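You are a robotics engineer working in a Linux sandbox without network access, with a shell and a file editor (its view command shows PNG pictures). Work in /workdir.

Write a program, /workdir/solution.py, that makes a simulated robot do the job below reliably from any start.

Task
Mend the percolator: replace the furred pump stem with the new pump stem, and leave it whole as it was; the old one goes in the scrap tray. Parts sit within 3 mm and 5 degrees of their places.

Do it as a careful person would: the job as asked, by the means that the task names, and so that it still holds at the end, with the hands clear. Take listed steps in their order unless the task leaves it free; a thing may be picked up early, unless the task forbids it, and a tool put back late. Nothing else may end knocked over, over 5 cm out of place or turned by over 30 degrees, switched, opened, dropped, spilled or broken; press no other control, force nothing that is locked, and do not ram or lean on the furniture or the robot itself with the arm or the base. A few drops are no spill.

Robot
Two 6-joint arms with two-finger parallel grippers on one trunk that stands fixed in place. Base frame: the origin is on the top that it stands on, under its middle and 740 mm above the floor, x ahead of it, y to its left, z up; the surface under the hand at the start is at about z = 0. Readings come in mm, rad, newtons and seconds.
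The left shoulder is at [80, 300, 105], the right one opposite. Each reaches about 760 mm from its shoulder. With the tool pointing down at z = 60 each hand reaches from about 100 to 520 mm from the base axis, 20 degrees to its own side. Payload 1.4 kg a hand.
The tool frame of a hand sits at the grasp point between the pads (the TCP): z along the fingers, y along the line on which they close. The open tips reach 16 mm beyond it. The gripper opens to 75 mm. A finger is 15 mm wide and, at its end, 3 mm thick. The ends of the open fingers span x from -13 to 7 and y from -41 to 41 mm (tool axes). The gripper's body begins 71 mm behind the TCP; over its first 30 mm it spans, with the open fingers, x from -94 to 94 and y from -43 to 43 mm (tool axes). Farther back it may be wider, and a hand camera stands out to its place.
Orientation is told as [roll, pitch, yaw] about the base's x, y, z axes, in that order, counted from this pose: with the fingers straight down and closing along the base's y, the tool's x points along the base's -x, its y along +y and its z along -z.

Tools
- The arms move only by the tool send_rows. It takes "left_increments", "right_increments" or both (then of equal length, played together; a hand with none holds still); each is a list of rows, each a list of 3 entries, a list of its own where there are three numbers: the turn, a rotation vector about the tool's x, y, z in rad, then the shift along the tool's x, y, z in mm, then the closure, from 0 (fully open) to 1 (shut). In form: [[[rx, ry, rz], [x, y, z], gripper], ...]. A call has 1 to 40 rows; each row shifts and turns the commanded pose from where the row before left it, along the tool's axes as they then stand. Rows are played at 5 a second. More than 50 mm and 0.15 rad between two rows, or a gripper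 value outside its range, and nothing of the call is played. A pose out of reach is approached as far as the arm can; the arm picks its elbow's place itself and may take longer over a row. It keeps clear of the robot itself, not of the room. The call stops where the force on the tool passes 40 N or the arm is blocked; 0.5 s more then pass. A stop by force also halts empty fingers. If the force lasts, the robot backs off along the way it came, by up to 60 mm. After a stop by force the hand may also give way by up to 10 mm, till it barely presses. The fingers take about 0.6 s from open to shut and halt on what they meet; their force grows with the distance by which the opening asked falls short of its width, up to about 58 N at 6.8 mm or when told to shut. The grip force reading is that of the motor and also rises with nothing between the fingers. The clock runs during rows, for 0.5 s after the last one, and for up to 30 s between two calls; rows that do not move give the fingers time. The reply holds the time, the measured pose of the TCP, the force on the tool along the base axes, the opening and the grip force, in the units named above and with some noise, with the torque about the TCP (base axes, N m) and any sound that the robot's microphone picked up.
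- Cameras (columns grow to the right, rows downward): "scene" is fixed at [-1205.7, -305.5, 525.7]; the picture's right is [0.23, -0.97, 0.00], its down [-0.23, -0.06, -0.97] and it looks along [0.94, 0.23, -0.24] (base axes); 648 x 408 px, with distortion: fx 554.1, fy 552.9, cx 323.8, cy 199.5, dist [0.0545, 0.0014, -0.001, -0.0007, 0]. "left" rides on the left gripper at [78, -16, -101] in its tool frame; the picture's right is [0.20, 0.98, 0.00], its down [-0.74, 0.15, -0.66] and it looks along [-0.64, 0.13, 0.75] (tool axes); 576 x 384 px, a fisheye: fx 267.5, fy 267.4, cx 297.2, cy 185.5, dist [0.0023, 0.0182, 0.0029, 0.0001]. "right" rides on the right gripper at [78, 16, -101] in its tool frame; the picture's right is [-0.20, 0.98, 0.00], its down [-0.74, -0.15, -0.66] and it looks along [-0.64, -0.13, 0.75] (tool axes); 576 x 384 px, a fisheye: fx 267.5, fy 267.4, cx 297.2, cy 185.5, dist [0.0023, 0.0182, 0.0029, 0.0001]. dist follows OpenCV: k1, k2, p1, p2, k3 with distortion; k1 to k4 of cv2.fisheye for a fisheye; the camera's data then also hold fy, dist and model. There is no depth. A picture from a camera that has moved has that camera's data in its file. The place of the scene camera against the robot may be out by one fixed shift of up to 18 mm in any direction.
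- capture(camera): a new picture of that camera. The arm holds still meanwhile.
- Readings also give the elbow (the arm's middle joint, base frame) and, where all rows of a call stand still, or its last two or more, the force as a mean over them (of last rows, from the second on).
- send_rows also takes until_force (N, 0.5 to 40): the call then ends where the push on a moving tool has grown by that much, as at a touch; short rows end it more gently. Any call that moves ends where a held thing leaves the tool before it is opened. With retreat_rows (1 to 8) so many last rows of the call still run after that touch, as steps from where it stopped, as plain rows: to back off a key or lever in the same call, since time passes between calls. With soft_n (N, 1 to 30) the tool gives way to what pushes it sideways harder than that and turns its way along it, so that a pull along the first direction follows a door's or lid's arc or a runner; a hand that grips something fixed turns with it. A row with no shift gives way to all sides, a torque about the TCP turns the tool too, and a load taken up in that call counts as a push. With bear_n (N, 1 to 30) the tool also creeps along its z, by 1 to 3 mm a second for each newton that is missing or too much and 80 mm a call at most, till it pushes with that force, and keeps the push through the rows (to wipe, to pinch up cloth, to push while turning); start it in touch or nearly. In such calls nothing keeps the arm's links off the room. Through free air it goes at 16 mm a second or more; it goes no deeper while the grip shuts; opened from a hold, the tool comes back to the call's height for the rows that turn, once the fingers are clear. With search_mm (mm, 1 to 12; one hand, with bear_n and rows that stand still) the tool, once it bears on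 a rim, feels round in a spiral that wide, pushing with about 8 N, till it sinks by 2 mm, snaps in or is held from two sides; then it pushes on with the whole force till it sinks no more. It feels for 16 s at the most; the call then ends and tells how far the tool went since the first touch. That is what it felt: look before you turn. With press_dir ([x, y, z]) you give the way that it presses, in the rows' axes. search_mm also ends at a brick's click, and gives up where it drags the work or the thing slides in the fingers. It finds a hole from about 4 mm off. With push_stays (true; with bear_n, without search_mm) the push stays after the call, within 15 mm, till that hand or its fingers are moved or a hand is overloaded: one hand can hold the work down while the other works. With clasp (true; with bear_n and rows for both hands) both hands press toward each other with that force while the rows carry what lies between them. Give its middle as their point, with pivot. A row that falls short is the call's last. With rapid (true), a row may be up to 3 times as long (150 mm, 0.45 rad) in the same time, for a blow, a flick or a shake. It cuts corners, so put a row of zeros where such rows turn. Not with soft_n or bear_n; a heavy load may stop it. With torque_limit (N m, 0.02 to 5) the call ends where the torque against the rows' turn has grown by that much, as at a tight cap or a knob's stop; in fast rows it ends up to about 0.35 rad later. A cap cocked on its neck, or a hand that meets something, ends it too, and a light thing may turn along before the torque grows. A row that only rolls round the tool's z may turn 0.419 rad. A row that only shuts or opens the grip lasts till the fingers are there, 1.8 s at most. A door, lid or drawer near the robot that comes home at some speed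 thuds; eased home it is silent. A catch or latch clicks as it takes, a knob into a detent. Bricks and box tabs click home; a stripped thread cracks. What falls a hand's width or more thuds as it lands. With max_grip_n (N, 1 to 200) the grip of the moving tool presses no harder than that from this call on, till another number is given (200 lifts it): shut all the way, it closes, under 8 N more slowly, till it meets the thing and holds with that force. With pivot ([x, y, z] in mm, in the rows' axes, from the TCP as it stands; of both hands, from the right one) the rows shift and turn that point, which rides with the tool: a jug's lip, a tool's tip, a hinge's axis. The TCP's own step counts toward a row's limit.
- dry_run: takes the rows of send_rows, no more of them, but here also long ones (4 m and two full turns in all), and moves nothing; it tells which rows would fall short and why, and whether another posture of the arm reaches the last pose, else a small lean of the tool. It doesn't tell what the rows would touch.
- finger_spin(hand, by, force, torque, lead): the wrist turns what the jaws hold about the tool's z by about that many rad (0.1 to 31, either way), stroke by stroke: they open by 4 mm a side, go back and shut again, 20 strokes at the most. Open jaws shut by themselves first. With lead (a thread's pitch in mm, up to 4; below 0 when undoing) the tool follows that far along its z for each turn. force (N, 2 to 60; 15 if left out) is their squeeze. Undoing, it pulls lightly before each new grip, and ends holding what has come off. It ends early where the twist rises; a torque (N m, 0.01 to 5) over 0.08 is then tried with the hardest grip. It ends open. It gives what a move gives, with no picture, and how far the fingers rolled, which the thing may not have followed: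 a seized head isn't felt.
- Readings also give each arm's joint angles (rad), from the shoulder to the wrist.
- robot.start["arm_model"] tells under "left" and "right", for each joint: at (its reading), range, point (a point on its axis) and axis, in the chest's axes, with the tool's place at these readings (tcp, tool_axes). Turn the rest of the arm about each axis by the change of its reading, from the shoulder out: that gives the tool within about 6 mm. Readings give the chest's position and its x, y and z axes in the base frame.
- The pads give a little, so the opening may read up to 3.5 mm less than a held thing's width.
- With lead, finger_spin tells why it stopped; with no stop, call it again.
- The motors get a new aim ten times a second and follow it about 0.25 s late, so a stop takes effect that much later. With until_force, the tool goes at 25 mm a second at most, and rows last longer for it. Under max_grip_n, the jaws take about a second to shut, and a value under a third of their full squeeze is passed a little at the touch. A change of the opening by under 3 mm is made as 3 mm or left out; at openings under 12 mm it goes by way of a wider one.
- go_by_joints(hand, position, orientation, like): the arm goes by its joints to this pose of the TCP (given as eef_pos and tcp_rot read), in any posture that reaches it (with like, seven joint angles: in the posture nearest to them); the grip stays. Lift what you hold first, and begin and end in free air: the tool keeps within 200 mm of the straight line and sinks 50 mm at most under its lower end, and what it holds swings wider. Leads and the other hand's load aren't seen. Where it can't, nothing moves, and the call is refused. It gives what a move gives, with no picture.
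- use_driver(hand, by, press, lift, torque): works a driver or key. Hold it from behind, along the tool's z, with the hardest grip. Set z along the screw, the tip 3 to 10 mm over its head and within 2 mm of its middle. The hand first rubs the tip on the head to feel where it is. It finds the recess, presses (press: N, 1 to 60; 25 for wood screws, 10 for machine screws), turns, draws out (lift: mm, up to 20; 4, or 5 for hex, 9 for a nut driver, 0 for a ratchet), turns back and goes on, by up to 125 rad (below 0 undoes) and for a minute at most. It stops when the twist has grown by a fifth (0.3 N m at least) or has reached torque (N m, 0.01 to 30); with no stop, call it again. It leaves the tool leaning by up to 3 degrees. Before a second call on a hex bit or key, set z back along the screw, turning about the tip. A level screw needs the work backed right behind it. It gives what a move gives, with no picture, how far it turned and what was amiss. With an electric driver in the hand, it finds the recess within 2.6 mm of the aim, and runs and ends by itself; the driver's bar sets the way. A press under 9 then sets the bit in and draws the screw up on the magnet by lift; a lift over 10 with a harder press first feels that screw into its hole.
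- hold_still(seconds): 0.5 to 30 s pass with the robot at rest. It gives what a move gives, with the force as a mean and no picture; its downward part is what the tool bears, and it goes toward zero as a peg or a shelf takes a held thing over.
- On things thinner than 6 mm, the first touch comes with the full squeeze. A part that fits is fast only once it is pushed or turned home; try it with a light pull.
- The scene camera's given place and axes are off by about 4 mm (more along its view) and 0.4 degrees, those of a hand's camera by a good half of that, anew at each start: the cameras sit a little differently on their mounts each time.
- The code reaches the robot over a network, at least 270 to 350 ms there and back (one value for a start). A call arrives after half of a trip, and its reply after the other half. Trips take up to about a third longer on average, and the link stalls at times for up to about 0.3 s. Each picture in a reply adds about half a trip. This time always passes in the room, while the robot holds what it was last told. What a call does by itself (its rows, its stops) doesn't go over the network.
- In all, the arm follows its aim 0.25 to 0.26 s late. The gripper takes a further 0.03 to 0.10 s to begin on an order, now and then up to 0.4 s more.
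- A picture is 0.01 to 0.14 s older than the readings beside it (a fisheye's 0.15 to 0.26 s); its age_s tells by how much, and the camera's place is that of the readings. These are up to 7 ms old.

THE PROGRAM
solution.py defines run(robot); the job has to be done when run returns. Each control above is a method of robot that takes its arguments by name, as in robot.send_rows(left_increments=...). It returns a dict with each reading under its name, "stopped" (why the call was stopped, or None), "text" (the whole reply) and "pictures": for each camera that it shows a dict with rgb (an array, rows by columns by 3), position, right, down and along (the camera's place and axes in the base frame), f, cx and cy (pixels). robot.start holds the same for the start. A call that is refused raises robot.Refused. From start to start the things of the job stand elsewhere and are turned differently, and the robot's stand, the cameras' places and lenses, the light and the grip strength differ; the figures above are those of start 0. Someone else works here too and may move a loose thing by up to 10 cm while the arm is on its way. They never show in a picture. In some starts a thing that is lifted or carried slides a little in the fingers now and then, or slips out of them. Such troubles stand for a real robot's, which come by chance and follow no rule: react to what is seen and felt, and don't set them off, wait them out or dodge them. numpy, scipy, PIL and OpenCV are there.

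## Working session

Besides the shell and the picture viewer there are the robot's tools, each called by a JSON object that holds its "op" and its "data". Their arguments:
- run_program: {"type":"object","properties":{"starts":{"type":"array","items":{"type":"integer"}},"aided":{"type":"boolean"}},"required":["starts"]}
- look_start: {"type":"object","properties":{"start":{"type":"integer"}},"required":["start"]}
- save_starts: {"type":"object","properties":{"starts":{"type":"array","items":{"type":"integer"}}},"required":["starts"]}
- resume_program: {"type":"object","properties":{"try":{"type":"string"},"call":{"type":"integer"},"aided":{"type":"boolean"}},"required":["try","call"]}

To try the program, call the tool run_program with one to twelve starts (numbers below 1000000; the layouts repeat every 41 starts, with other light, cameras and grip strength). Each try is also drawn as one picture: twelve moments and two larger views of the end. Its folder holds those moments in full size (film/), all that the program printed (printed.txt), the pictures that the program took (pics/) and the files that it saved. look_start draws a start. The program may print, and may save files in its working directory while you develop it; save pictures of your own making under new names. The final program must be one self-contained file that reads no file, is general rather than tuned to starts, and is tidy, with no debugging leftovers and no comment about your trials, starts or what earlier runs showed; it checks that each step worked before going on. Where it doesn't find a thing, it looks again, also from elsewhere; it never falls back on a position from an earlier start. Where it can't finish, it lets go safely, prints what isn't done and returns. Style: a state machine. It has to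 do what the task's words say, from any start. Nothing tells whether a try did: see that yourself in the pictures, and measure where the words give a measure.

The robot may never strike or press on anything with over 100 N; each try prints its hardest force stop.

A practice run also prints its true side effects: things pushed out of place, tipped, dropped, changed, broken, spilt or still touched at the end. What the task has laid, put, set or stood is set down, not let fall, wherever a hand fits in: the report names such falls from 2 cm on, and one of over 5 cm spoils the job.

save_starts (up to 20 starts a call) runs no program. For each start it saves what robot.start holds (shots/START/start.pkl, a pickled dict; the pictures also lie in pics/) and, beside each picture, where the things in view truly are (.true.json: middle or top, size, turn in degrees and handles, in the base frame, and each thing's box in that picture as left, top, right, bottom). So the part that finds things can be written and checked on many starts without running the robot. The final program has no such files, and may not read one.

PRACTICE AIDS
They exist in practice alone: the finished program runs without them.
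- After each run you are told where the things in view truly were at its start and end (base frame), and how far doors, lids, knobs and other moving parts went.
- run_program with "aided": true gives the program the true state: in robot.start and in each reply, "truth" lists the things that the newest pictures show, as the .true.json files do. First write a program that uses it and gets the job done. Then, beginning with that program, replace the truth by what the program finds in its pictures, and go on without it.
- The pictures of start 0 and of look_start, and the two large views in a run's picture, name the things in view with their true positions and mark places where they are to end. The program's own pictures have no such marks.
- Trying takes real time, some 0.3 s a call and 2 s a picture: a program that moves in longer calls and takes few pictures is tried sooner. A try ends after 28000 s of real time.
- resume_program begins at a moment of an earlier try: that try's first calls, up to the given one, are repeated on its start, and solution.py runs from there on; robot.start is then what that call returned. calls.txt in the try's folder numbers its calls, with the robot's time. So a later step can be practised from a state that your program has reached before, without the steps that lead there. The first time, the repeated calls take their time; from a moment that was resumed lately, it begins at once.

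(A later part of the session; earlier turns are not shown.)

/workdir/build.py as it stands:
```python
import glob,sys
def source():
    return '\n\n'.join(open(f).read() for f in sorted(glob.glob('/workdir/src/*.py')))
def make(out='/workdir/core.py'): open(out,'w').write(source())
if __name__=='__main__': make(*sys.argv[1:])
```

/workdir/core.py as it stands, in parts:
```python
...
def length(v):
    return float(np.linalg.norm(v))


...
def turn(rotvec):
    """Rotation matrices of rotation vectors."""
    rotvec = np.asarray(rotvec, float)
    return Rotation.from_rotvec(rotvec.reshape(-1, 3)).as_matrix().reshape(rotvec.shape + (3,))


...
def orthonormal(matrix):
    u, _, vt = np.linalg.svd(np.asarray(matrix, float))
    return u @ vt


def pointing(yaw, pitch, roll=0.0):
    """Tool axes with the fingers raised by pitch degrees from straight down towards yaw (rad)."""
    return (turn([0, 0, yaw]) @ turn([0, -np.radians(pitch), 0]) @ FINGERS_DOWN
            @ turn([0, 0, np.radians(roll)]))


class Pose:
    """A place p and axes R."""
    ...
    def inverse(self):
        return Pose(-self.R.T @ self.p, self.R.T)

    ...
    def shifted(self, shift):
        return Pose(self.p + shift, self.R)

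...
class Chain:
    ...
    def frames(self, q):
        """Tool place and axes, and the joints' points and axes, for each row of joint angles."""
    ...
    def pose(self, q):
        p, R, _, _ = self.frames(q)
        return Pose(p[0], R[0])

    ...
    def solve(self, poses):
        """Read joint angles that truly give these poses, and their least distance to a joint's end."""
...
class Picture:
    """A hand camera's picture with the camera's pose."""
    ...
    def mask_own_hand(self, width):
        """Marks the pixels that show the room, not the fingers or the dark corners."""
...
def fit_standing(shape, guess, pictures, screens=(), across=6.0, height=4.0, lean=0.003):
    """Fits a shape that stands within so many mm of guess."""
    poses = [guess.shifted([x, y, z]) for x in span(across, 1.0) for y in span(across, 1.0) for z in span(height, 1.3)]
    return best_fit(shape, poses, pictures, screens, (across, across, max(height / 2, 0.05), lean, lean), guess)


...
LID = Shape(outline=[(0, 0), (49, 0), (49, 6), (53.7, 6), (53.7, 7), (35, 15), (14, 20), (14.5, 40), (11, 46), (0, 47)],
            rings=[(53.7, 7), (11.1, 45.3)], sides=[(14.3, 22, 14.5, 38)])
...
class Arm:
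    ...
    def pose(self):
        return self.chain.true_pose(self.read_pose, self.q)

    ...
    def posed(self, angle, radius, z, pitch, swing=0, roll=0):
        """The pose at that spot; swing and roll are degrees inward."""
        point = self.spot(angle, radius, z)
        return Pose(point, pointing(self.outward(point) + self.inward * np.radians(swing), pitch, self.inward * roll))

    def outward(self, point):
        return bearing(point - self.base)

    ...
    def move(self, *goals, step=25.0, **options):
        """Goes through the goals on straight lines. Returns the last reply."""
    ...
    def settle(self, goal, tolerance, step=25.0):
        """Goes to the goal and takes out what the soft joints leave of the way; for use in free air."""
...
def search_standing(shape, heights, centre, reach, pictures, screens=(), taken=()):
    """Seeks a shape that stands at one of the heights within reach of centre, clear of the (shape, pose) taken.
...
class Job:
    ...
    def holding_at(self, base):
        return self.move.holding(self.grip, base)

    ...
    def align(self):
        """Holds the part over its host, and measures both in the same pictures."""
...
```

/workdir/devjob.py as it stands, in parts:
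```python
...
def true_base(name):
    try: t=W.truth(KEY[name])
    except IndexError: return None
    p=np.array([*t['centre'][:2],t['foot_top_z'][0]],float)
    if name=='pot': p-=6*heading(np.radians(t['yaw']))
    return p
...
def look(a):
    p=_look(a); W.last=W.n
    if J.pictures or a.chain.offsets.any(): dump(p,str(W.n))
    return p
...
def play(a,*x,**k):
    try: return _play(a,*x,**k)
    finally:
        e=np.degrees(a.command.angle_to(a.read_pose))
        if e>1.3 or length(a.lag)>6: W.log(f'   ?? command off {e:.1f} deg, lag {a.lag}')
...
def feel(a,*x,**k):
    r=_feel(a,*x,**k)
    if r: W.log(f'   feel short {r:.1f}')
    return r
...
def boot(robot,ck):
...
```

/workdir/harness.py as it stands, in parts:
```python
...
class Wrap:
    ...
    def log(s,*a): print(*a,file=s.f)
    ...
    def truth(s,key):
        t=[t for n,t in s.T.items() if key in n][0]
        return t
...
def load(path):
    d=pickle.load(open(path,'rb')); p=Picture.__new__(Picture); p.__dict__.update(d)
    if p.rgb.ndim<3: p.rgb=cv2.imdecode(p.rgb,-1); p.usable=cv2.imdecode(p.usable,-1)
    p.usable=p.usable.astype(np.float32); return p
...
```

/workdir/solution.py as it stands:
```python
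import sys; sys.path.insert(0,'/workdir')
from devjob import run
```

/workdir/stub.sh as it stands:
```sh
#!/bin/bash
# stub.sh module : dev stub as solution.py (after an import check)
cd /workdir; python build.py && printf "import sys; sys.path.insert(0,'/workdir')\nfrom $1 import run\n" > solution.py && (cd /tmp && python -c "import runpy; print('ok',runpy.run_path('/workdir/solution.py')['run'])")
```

View /workdir/v/a.png

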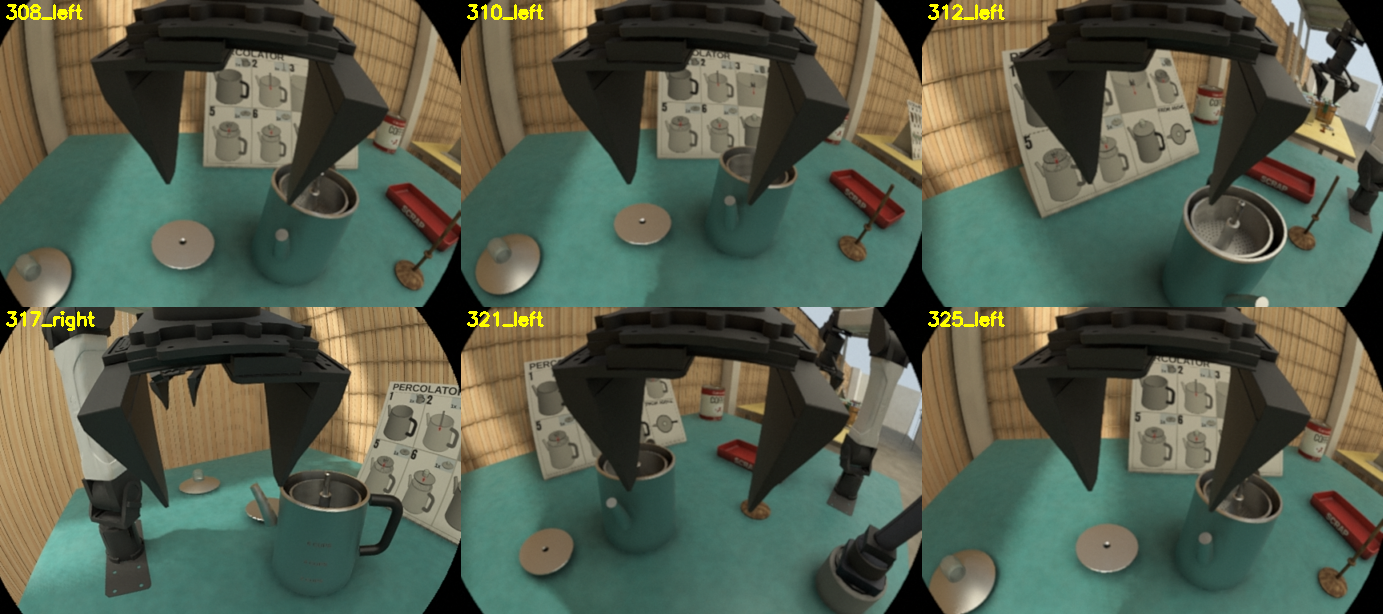

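View /workdir/v/m.png

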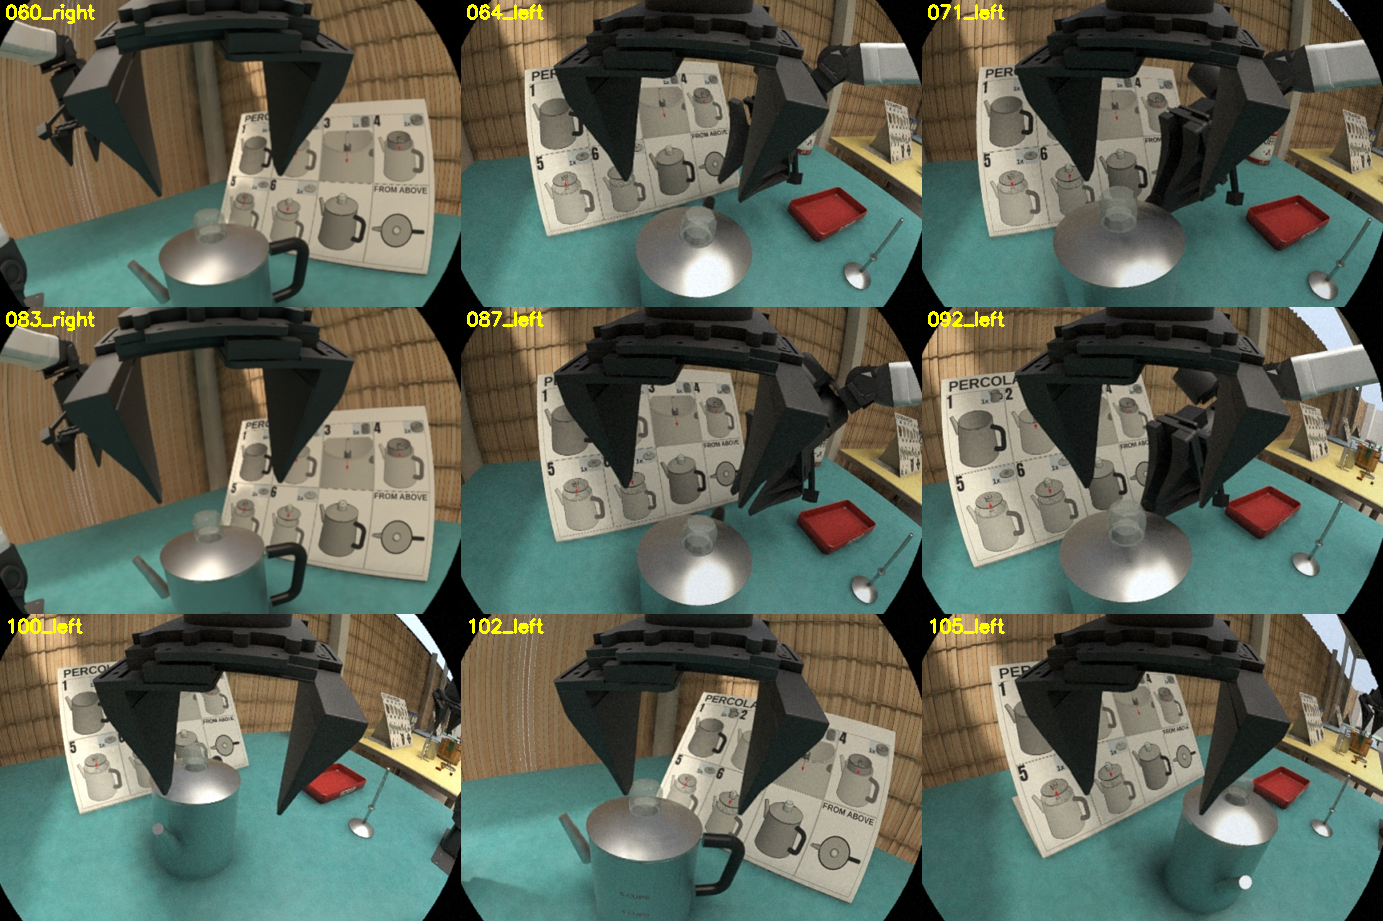

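```bash
cd /workdir && cat runs/040_start68/pics/064_left.json | cut -c1-600; cat > t_un.py <<'E'
import sys,json,glob
from harness import *
def raw(run,n):
    f=glob.glob(f'/workdir/runs/{run}/pics/{n:03d}_*.png')[0]; d=json.load(open(f[:-3]+'json')); d['rgb']=cv2.imread(f)[:,:,::-1].copy()
    p=Picture(d); s=1 if 'left' in f else -1
    m=Pose([78,-16*s,-101],orthonormal(np.transpose([[.2*s,.98,0],[-.74,.15*s,-.66],[-.64,.13*s,.75]])))
    p.tool=p.camera*m.inverse(); p.mask_own_hand(75); return p
if __name__=='__main__':
  for run,c,ns in (('040_start68',(335,168,119),(64,71,87,92)),('040_start66',(348,125,119),(64,70,76,85,92))):
    for n in ns:
        p=raw(run,n)
        if 'right' in glob.glob(f'/workdir/runs/{run}/pics/{n:03d}_*.png')[0]: continue
        g,s,_=search_standing(LID,[119,125,131,113],np.array(c,float),40,[p])
        a,sa=fit_standing(LID,g,[p],lean=0.003); b,sb=fit_standing(LID,g,[p],lean=0.05)
        print(run,n,g.p,'%.2f'%s,'| stiff',a.p,'%.2f'%sa,'| free',b.p,np.degrees(b.R[:2,2]),'%.2f'%sb)
E
python t_un.py
```

```text
{"position": [222.9, 224.4, 282.9], "right": [0.303, 0.9495, -0.0811], "down": [0.4951, -0.0841, 0.8648], "along": [0.8143, -0.3023, -0.4956], "f": 267.5, "cx": 297.2, "cy": 185.5, "fy": 267.4, "dist": [0.0023, 0.0182, 0.0029, 0.0001], "model": "fisheye", "age_s": 0.233}
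040_start68 64 [331.9 164.8 116.5] 0.82 | stiff [331.8 164.9 116.7] 0.80 | free [331.2 165.  117. ] [1.7 0.3] 0.90
040_start68 71 [346.3 178.2 117.9] 0.48 | stiff [346.  178.2 118.2] 0.49 | free [342.9 177.6 119.3] [4.4 1.7] 0.79
040_start68 87 [337.  174.7 116.3] 0.76 | stiff [336.9 174.8 116.5] 0.76 | free [336.3 174.9 116.9] [1.6 0.2] 0.85
040_start68 92 [347.4 181.1 117.1] 0.53 | stiff [347.1 181.4 117.9] 0.56 | free [345.4 181.3 118.2] [3.2 0.9] 0.86
040_start66 64 [340.9 122.3 114.3] 0.41 | stiff [340.7 122.5 115.2] 0.38 | free [339.  123.1 117.3] [3.9 2.4] 0.83
040_start66 70 [342.5 125.2 115.5] 0.46 | stiff [341.6 124.5 116.9] 0.34 | free [340.2 124.5 116.7] [3.9 2.4] 0.80
040_start66 76 [343.4 125.3 120.8] 0.37 | stiff [342.7 125.2 121.3] 0.34 | free [343.5 125.9 121.6] [-1.  1.] 0.35
040_start66 85 [348. 125. 119.] 0.00 | stiff [348. 125. 119.] 0.00 | free [348. 125. 119.] [0. 0.] 0.00
040_start66 92 [348. 125. 119.] 0.00 | stiff [348. 125. 119.] 0.00 | free [348. 125. 119.] [0. 0.] 0.00
```

```bash
cd /workdir && cat > t_slip.py <<'E'
import glob,re
runs=0
for f in sorted(glob.glob('runs/0*/log.txt')):
    L=open(f).read().split('\n')
    if not L[0].startswith('== survey') or int(f[5:8])<23: continue
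    runs+=1
    for i,l in enumerate(L):
        if l.startswith(('== approach','== reach_handle')): what=' '.join(l.split()[4:9]); 
        if l.startswith('== '): st=l.split()[1]
        if 'Slipped' in l:
            k=[x for x in L[:i] if ' send ' in x][-1]
            m=re.search(r'send (\w) (\d+) .*?(\[.*?\]) F',k); row=re.search(r'row (\d+)',k)
            key={'lid':'percolid','spreader':'spreaplat','basket':'grounbask','spring':'baskespri','furred':'furrestem','new':'newstem'}[what.split()[1]]
            T=[x for x in L[i:] if x.startswith('   T ')]; T=T[2] if len(T)>2 else T[-1]
            e=re.search(key+r' (\[.*?\] \[.*?\] t\d+)',T)
            print(f[5:-8],st,what[:28],'rows',m[2],'at',row and row[1],m[3],'->',e and e[1])
print(runs)
E
python t_slip.py | cut -c1-190
```

```text
024_start13 align left spreader plate -> new rows 32 at 5 [209.2, 562.0, 107.8] -> [233.0, 594.0] [0.0, 15.0] t0
025_start7 set_down left lid -> [258. 490.9 rows 3 at 1 [257.2, 493.3, 90.2] -> [260.0, 489.0] [0.0, 47.0] t0
027_start19 align left spring -> new stem rows 5 at 5 [288.5, 94.6, 178.8] -> [90.0, 153.0] [-3.0, 16.0] t90
027_start24 align left basket -> new stem rows 33 at 25 [335.6, 304.3, 172.9] -> [355.0, 309.0] [34.0, 75.0] t0
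027_start25 set_down left spreader plate -> [395. rows 29 at 17 [414.3, 292.3, 146.4] -> [417.0, 281.0] [0.0, 15.0] t0
027_start29 set_down left spreader plate -> [395. rows 30 at 21 [281.6, 411.9, 204.0] -> [303.0, 393.0] [0.0, 15.0] t0
027_start31 grasp left spreader plate -> [417. rows 4 at 1 [406.4, 163.0, 139.6] -> [425.0, 154.0] [114.0, 131.0] t1
027_start31 grasp left spreader plate -> [417. rows 4 at 1 [407.8, 162.3, 139.0] -> [423.0, 430.0] [0.0, 15.0] t0
031_start27 align left lid -> pot pitch rows 17 at 15 [341.7, 314.0, 185.4] -> [336.0, 338.0] [33.0, 81.0] t0
031_start32 set_down left lid -> [257.8 491.2 rows 31 at 20 [347.9, 360.8, 142.2] -> [351.0, 336.0] [0.0, 47.0] t0
031_start33 set_down left spreader plate -> [395. rows 2 at 2 [390.7, 475.5, 47.5] -> [394.0, 476.0] [0.0, 15.0] t0
031_start33 align left spring -> new stem rows 22 at 15 [274.0, 84.8, 179.6] -> [303.0, 104.0] [4.0, 20.0] t0
041_start44 align left lid -> pot pitch rows 19 at 12 [328.7, 338.2, 162.0] -> [342.0, 362.0] [0.0, 47.0] t0
041_start66 align left spring -> new stem rows 30 at 15 [215.6, 200.7, 176.7] -> [248.0, 249.0] [0.0, 16.0] t0
041_start74 set_down left lid -> [257.8 491.1 rows 32 at 27 [305.8, 426.7, 122.3] -> [332.0, 406.0] [0.0, 47.0] t0
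041_start74 set_down left lid -> [197.5 538.3 rows 33 at 16 [246.2, 333.4, 231.7] -> [242.0, 299.0] [0.0, 47.0] t0
55
```

```bash
cd /workdir && cat > exp12.py <<'E'
import devjob
from devjob import *
def run(robot):
    conf=json.load(open('/workdir/conf.json'))
    W,J,state=boot(robot,conf['ck'])
    arm=J.move.arm
    def t(): arm.look(); a=W.truth('percolator lid'); b=true_base('pot'); print('lid',a['centre'],a['foot_top_z'],a['tilt'],'pot',b,'F',arm.force,'tcp',arm.pose.p,arm.heard)
    J.align(); 
    yaw=arm.outward(J.target)+J.move.give_swing
    for off in conf['offs']:
        target=J.target+turn([0,0,yaw])@[*off,0]
        arm.settle(J.holding_at(target+25*UP),1.0,step=10); arm.heard=''
        arm.feel(J.holding_at(target+15*UP),5,4); arm.settle(arm.aim,.5)
        arm.feel(J.holding_at(target-8*UP),3,2,slack=12); t()
        print('short',(arm.pose*J.grip).p[2]-target[2])
        r=arm.play([arm.command]*conf.get('rows',3),bear_n=conf['bear'],search_mm=conf['search'],press_dir=(arm.command.R.T@-UP).tolist())
        print([l for l in r['text'].split('\n') if not l.startswith(('left_','right_','chest'))]); t()
        if 'snap' in arm.heard: break
        arm.command=arm.read_pose; arm.lag=np.zeros(3); arm.aim=arm.pose; arm.move(arm.pose.shifted(25*UP))
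E
ls runs/041_start74/ | grep ck_ | tr '\n' ' '; echo '{"ck":"runs/041_start74/ck_250.pkl","offs":[[3,1.1]],"bear":22,"search":6}' > conf.json; ./stub.sh exp12
```

```text
ck_110.pkl ck_127.pkl ck_143.pkl ck_161.pkl ck_171.pkl ck_185.pkl ck_195.pkl ck_207.pkl ck_217.pkl ck_230.pkl ck_234.pkl ck_235.pkl ck_237.pkl ck_250.pkl ck_283.pkl ck_296.pkl ck_311.pkl ck_333.pkl ck_334.pkl ck_342.pkl ck_352.pkl ck_372.pkl ck_400.pkl ck_418.pkl ck_438.pkl ck_44.pkl ck_450.pkl ck_465.pkl ck_477.pkl ck_490.pkl ck_505.pkl ck_517.pkl ck_528.pkl ck_538.pkl ck_555.pkl ck_577.pkl ck_67.pkl ck_69.pkl ck_75.pkl ck_92.pkl ok <function run at 0x7fa0c26a05e0>
```

{"op": "resume_program", "data": {"try": "041_start74", "call": 250, "aided": true}}

```text
start 74: the program ran to its end; ended at 566 s after 14 calls; force stops 0; side effects: perc lid is still touched; picture: runs/042_start74/film.png
truly, at the start (base frame, mm): percolator pot middle [298.0, 106.0, 63.0], turned -105.0 degrees; new pump stem middle [115.0, -55.0, 69.0], turned 58.0 degrees; percolator lid middle [299.0, 112.0, 143.0], turned -105.0 degrees; perc scrap top [350.0, -150.0, 4.0], turned -90.0 degrees; percolator leaflet middle [552.0, 299.0, 133.0], turned -100.0 degrees; scrap tray middle [350.0, -150.0, 14.0], turned -90.0 degrees; coffee can middle [670.0, -350.0, 70.0], turned -100.0 degrees
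truly, at the end (base frame, mm): percolator pot middle [296.0, 106.0, 63.0], turned -103.0 degrees; new pump stem middle [299.0, 111.0, 73.0], turned 102.0 degrees; spreader plate middle [300.0, 111.0, 122.0], turned -103.0 degrees; percolator lid middle [291.0, 118.0, 164.0], turned -94.0 degrees; furred pump stem middle [367.0, 522.0, 69.0], turned -33.0 degrees; perc scrap top [350.0, -150.0, 4.0], turned -90.0 degrees; scrap tray middle [350.0, -150.0, 14.0], turned -90.0 degrees; percolator leaflet middle [552.0, 299.0, 133.0], turned -100.0 degrees
lid [302.0, 112.0, 148.0] [123.0, 173.0] 2 pot [297.6 112.8   0. ] F [-0.9  0.2  0.4] tcp [297.6 116.9 163.7] 
short 5.917783489309144
['time_s: 564.0', "left joints allow a turn about the tool's z of: [2.094, -2.094]", 'the left tool went since the first touch: [-2.6, -0.3, -1.9]']
lid [301.0, 111.0, 146.0] [117.0, 175.0] 5 pot [298.3 110.8   0. ] F [ 1.4 -1.5  6. ] tcp [296.  116.9 160.4]
```

```bash
cd /workdir && cat > t_lid.py <<'E'
import glob,re,sys,numpy as np
for f in sorted(glob.glob('runs/0*/log.txt')):
    if int(f[5:8])<25: continue
    L=open(f).read().split('\n')
    for i,l in enumerate(L):
        if l.startswith('== press_lid'):
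            j=max(k for k in range(i) if 'REL lid' in L[k]) if any('REL lid' in x for x in L[:i]) else None
            if j is None: continue
            sh=[x.split()[-1] for x in L[j:i] if 'feel short' in x]
            P=lambda k:np.array(eval(re.search(r't [\d.]+ (\[.*?\])',k)[1]))
            a=P([x for x in L[j:i] if ' send ' in x][-1]); s=''
            for k in L[i+1:i+12]:
                if k.startswith('== '): break
                m=re.search(r"force': (\d+).* F \[(.*?)\]",k)
                if m: d=P(k)-a; s+=f" uf{m[1]} d({np.hypot(*d[:2]):.1f},{d[2]:.1f}) Fz{m[2].split()[-1]}"+(' SNAP' if 'snap' in k else '')
            print(f[5:-8],L[j].split()[3:6:2],[round(float(x)-8,1) for x in sh],'held' if any('fit_held' in x for x in L[j:i]) else '',s)
E
python t_lid.py
```

```text
025_start1 ['1.5', '-0.2'] [-0.1]   uf22 d(0.4,-6.7) Fz20.8 SNAP
025_start10 ['3.4', '0.4'] [1.1]   uf22 d(1.6,-6.9) Fz20.2 SNAP
025_start12 ['3.0', '2.2'] [0.1]   uf22 d(2.1,-2.4) Fz3.9 SNAP
025_start14 ['-1.2', '-0.3'] [2.2]   uf22 d(0.3,-2.4) Fz2.8 SNAP
025_start17 ['2.1', '-1.9'] [3.3]   uf22 d(0.4,-2.1) Fz10.1 SNAP
025_start4 ['3.0', '2.5'] [-0.9]   uf22 d(2.1,-2.5) Fz8.1 SNAP
025_start5 ['1.4', '2.9'] [1.5]   uf22 d(0.6,-1.9) Fz1.0 SNAP
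025_start7 ['1.1', '0.7'] [1.8]   uf22 d(1.6,-2.2) Fz9.6 SNAP
025_start9 ['1.0', '1.6'] [1.5]   uf22 d(0.5,-2.2) Fz9.2 SNAP
027_start15 ['6.0', '3.2'] [3.3]   uf22 d(3.5,-4.8) Fz9.6 uf34 d(16.6,-13.3) Fz28.3
027_start18 ['-0.8', '-1.3'] [0.9]   uf22 d(0.2,-3.2) Fz9.1 SNAP
027_start20 ['1.7', '1.2'] [0.5]   uf22 d(1.4,-2.3) Fz10.0 SNAP
027_start21 ['-0.3', '0.7'] [0.5]   uf22 d(0.6,-6.4) Fz20.3 SNAP
027_start23 ['1.1', '2.2'] [1.7]   uf22 d(1.0,-2.7) Fz8.4 SNAP
027_start24 ['1.5', '2.1'] [0.6]   uf22 d(0.6,-2.7) Fz8.7 SNAP
027_start25 ['-0.1', '1.0'] [0.5]   uf22 d(0.1,-3.7) Fz7.6 SNAP
027_start27 ['1.3', '-0.5'] [2.4]   uf22 d(0.7,-2.3) Fz8.7 SNAP
027_start28 ['0.5', '4.2'] [-0.3]   uf22 d(0.7,-3.0) Fz8.7 SNAP
027_start29 ['-1.8', '1.0'] [2.4]   uf22 d(0.6,-7.3) Fz20.4 SNAP
027_start31 ['1.3', '0.2'] [1.4]   uf22 d(1.0,-4.8) Fz19.5 SNAP
031_start15 ['3.7', '0.6'] [0.7]   uf22 d(0.7,-2.6) Fz8.2 SNAP
031_start18 ['0.4', '1.3'] [-0.1]   uf22 d(0.2,-3.1) Fz7.9 SNAP
031_start21 ['0.2', '0.8'] [1.3]   uf22 d(1.0,-6.2) Fz18.9 SNAP
031_start27 ['0.1', '-1.1'] [2.1]   uf22 d(0.7,-2.5) Fz9.8 SNAP
031_start32 ['-0.5', '0.2'] [2.3]   uf22 d(0.3,-3.5) Fz9.1 SNAP
031_start34 ['2.1', '0.3'] [-0.3]   uf22 d(0.8,-2.7) Fz9.1 SNAP
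031_start36 ['0.4', '2.7'] [1.8]   uf22 d(0.3,-2.5) Fz9.7 SNAP
031_start37 ['5.4', '2.6'] [-0.3]   uf22 d(1.4,-3.1) Fz10.0 SNAP
031_start38 ['1.7', '1.3'] [0.4]   uf22 d(1.1,-2.7) Fz9.1 SNAP
031_start40 ['0.5', '2.0'] [-0.1]   uf22 d(0.5,-2.6) Fz8.2 SNAP
041_start44 ['-2.8', '-1.9'] [5.4]   uf22 d(0.4,-3.2) Fz9.2 SNAP
041_start68 ['0.8', '0.3'] [1.9]   uf22 d(1.8,-2.4) Fz9.0 SNAP
041_start74 ['-0.9', '0.1'] [6.2] held  uf22 d(2.4,-3.4) Fz6.5 uf31 d(12.6,-13.6) Fz24.5
041_start74 ['-0.1', '-0.7'] [2.7]   uf22 d(9.2,-2.9) Fz10.0 uf31 d(13.6,-4.0) Fz12.2
041_start74 ['-0.3', '-1.1'] [2.5]   uf22 d(1.7,-1.6) Fz1.4 SNAP
```

```bash
cd /workdir && cat > t_rel2.py <<'E'
import glob,re,numpy as np,collections
D=collections.defaultdict(list)
for f in sorted(glob.glob('runs/0*/log.txt')):
    if int(f[5:8])<25: continue
    L=open(f).read().split('\n')
    if not L[0].startswith('== survey'): continue
    for l in L:
        if l.startswith(('== approach','== reach_handle')): side=l.split()[4]
        if ' REL ' in l:
            w=l.split()
            if w[-1]=='0': D[w[1],side].append((float(w[3]),float(w[5])))
for k,v in sorted(D.items()):
    v=np.array(v); print(k,len(v),'mean',v.mean(0).round(1),'sd',v.std(0).round(1),'min',v.min(0),'max',v.max(0))
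E
python t_rel2.py; cat > t_k.py <<'E'
from harness import *
W,(J,st)=pickle.load(open('runs/041_start74/ck_250.pkl','rb'))
for arm,p,pitch in((J.arms[0],(300,113,160),25),(J.arms[1],(320,100,160),45),(J.arms[0],(420,180,160),25),(J.arms[0],(180,157,160),25),(J.arms[0],(300,113,160),10)):
  p=np.array(p,float); q=arm.chain.solve([Pose(p,pointing(arm.outward(p),pitch))])[0]
  tcp,R,pts,ax=arm.chain.frames(q); Jm=np.cross(ax[0],tcp[0]-pts[0]).T/1000
  for K in([80,80,80,40,10,10],[80,80,80,10,10,10],[80,80,80,20,20,20],[80,80,80,80,80,80]):
    C=turn([0,0,-arm.outward(p)])@Jm@np.diag(1/np.array(K,float))@Jm.T@turn([0,0,arm.outward(p)])*1000
    F=np.linalg.solve(C,[0,0,10.]); print(arm.side,pitch,K[3],'mm per 10N up',(10*C[:,2]).round(1),' F for 10mm',F.round(1))
E
python t_k.py
```

```text
('basket', 'left') 33 mean [1.8 1.4] sd [2.1 1.7] min [-5.2 -1.3] max [6.7 5.2]
('basket', 'right') 1 mean [-1.7  0. ] sd [0. 0.] min [-1.7 -0. ] max [-1.7 -0. ]
('lid', 'left') 34 mean [1.1 0.9] sd [1.8 1.5] min [-2.8 -1.9] max [6.  4.2]
('lid', 'right') 1 mean [-0.1 -0.7] sd [0. 0.] min [-0.1 -0.7] max [-0.1 -0.7]
('new', 'left') 34 mean [1.6 0.2] sd [2.4 1.4] min [-5.2 -4.4] max [6.7 2.8]
('spreader', 'left') 34 mean [0.6 1.2] sd [2.  1.6] min [-3.8 -3.1] max [5.5 3.9]
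('spring', 'left') 33 mean [3.3 1.2] sd [2.2 1.6] min [ 0.1 -1.8] max [10.   4.6]
('spring', 'right') 2 mean [2.3 0.4] sd [0.7 0.4] min [ 1.6 -0. ] max [3.  0.8]
left 25 40 mm per 10N up [ 9.8  0.6 23.7]  F for 10mm [-2.7 -0.1  5.3]
left 25 10 mm per 10N up [21.1  0.5 26.8]  F for 10mm [-1.8 -0.1  5.1]
left 25 20 mm per 10N up [13.5  0.2 24.7]  F for 10mm [-2.1 -0.1  5.2]
left 25 80 mm per 10N up [ 7.9 -0.  23.2]  F for 10mm [-3.4 -0.   5.5]
right 45 40 mm per 10N up [12.3  0.3 53.3]  F for 10mm [-2.1 -0.1  2.4]
right 45 10 mm per 10N up [34.2  0.9 71.2]  F for 10mm [-2.  -0.1  2.4]
right 45 20 mm per 10N up [19.6  0.5 59.2]  F for 10mm [-2.  -0.1  2.4]
right 45 80 mm per 10N up [ 8.6  0.2 50.3]  F for 10mm [-2.2 -0.1  2.4]
left 25 40 mm per 10N up [ 9.   0.6 29.7]  F for 10mm [-1.8 -0.1  3.9]
left 25 10 mm per 10N up [20.4  0.5 32.8]  F for 10mm [-1.3 -0.1  3.9]
left 25 20 mm per 10N up [12.8  0.2 30.7]  F for 10mm [-1.5 -0.   3.9]
left 25 80 mm per 10N up [ 7.1  0.  29.2]  F for 10mm [-2.3 -0.   4. ]
left 25 40 mm per 10N up [ 9.1  0.6 16.4]  F for 10mm [-4.3 -0.2  8.5]
left 25 10 mm per 10N up [20.3  0.4 19.4]  F for 10mm [-2.7 -0.2  8. ]
left 25 20 mm per 10N up [12.8  0.2 17.4]  F for 10mm [-3.3 -0.1  8.2]
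left 25 80 mm per 10N up [ 7.2 -0.  15.9]  F for 10mm [-5.9 -0.1  9. ]
left 10 40 mm per 10N up [ 4.3  0.6 18. ]  F for 10mm [-1.2 -0.1  5.8]
left 10 10 mm per 10N up [ 4.4  0.6 18. ]  F for 10mm [-0.4 -0.1  5.6]
left 10 20 mm per 10N up [ 4.3  0.3 18. ]  F for 10mm [-0.7 -0.1  5.7]
left 10 80 mm per 10N up [ 4.3  0.  18. ]  F for 10mm [-2. -0.  6.]
```

```bash
cd /workdir && cat > t_k.py <<'E'
from harness import *
import glob
W,(J,st)=pickle.load(open('runs/041_start74/ck_250.pkl','rb'))
arm=J.arms[0]
for z in(160,200,215):
  print(z,[(r,next((p for p in range(0,60,5) if arm.chain.solve([arm.posed(30,r,z,p)])[1][0]>0.12),None)) for r in(160,200,250,300,350,400,450,480)])
R=[]
for s in range(41):
    T=json.load(open(glob.glob(f'shots/{s}/pics/*scene.true.json')[0])); T=T if isinstance(T,list) else T.get('things',T)
    c=[t for t in T if t['name']=='percolator pot']
    if c: c=np.array(c[0]['centre'][:2]); R.append((round(length(c-[80,300])),round(length(c-[80,-300]))))
print(sorted(R))
E
python t_k.py
```

```text
160 [(160, 10), (200, 5), (250, 5), (300, 5), (350, 10), (400, 15), (450, 20), (480, 25)]
200 [(160, 20), (200, 15), (250, 15), (300, 15), (350, 15), (400, 20), (450, 25), (480, 30)]
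215 [(160, 25), (200, 20), (250, 20), (300, 20), (350, 20), (400, 25), (450, 30), (480, 35)]
[(178, 463), (244, 455), (250, 378), (251, 452), (259, 482), (266, 490), (269, 437), (269, 483), (274, 510), (276, 513), (279, 445), (279, 453), (283, 411), (287, 506), (292, 461), (292, 486), (293, 526), (294, 527), (294, 544), (301, 548), (302, 489), (306, 471), (309, 347), (313, 525), (316, 404), (317, 497), (318, 415), (318, 448), (318, 548), (319, 411), (321, 501), (323, 555), (325, 322), (327, 465), (331, 489), (344, 508), (350, 304), (352, 563), (366, 561), (367, 598)]
```

```bash
cd /workdir && cat > t_nud.py <<'E'
import glob,re,numpy as np,collections,sys
D=collections.defaultdict(list)
for f in sorted(glob.glob('runs/0*/log.txt')):
    if int(f[5:8])<int(sys.argv[1]): continue
    L=open(f).read().split('\n')
    if not L[0].startswith('== survey'): continue
    for l in L:
        if ' REL ' in l:
            w=l.split()
            if w[-1]=='0': D[w[1]].append([f[5:-8]])
            D[w[1]][-1].append((float(w[3]),float(w[5])))
for k,v in sorted(D.items()):
    print(k,len(v),'tries',dict(collections.Counter(len(x)-1 for x in v)))
    for x in v:
        if len(x)>2: print('    ',*x)
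E
python t_nud.py 27
```

```text
basket 25 tries {3: 1, 1: 22, 2: 2}
     027_start15 (1.3, 4.9) (-3.1, 6.0) (1.8, 4.0)
     041_start44 (-5.2, 0.9) (-4.1, 1.6)
     041_start74 (-1.7, -0.0) (1.1, 0.4)
lid 26 tries {1: 26}
new 25 tries {1: 24, 2: 1}
     041_start44 (-5.2, 1.1) (-3.1, -1.2)
spreader 25 tries {1: 24, 4: 1}
     041_start44 (-3.2, -1.3) (-1.7, -4.0) (-2.8, -3.7) (-2.2, -2.5)
spring 26 tries {1: 21, 2: 5}
     027_start29 (3.3, 4.6) (-0.1, 2.2)
     027_start31 (5.4, 3.3) (0.6, 2.9)
     031_start18 (6.9, -0.5) (2.4, -0.5)
     031_start27 (5.8, 1.1) (2.4, 0.5)
     031_start35 (1.8, 3.4) (-0.3, 2.3)
```

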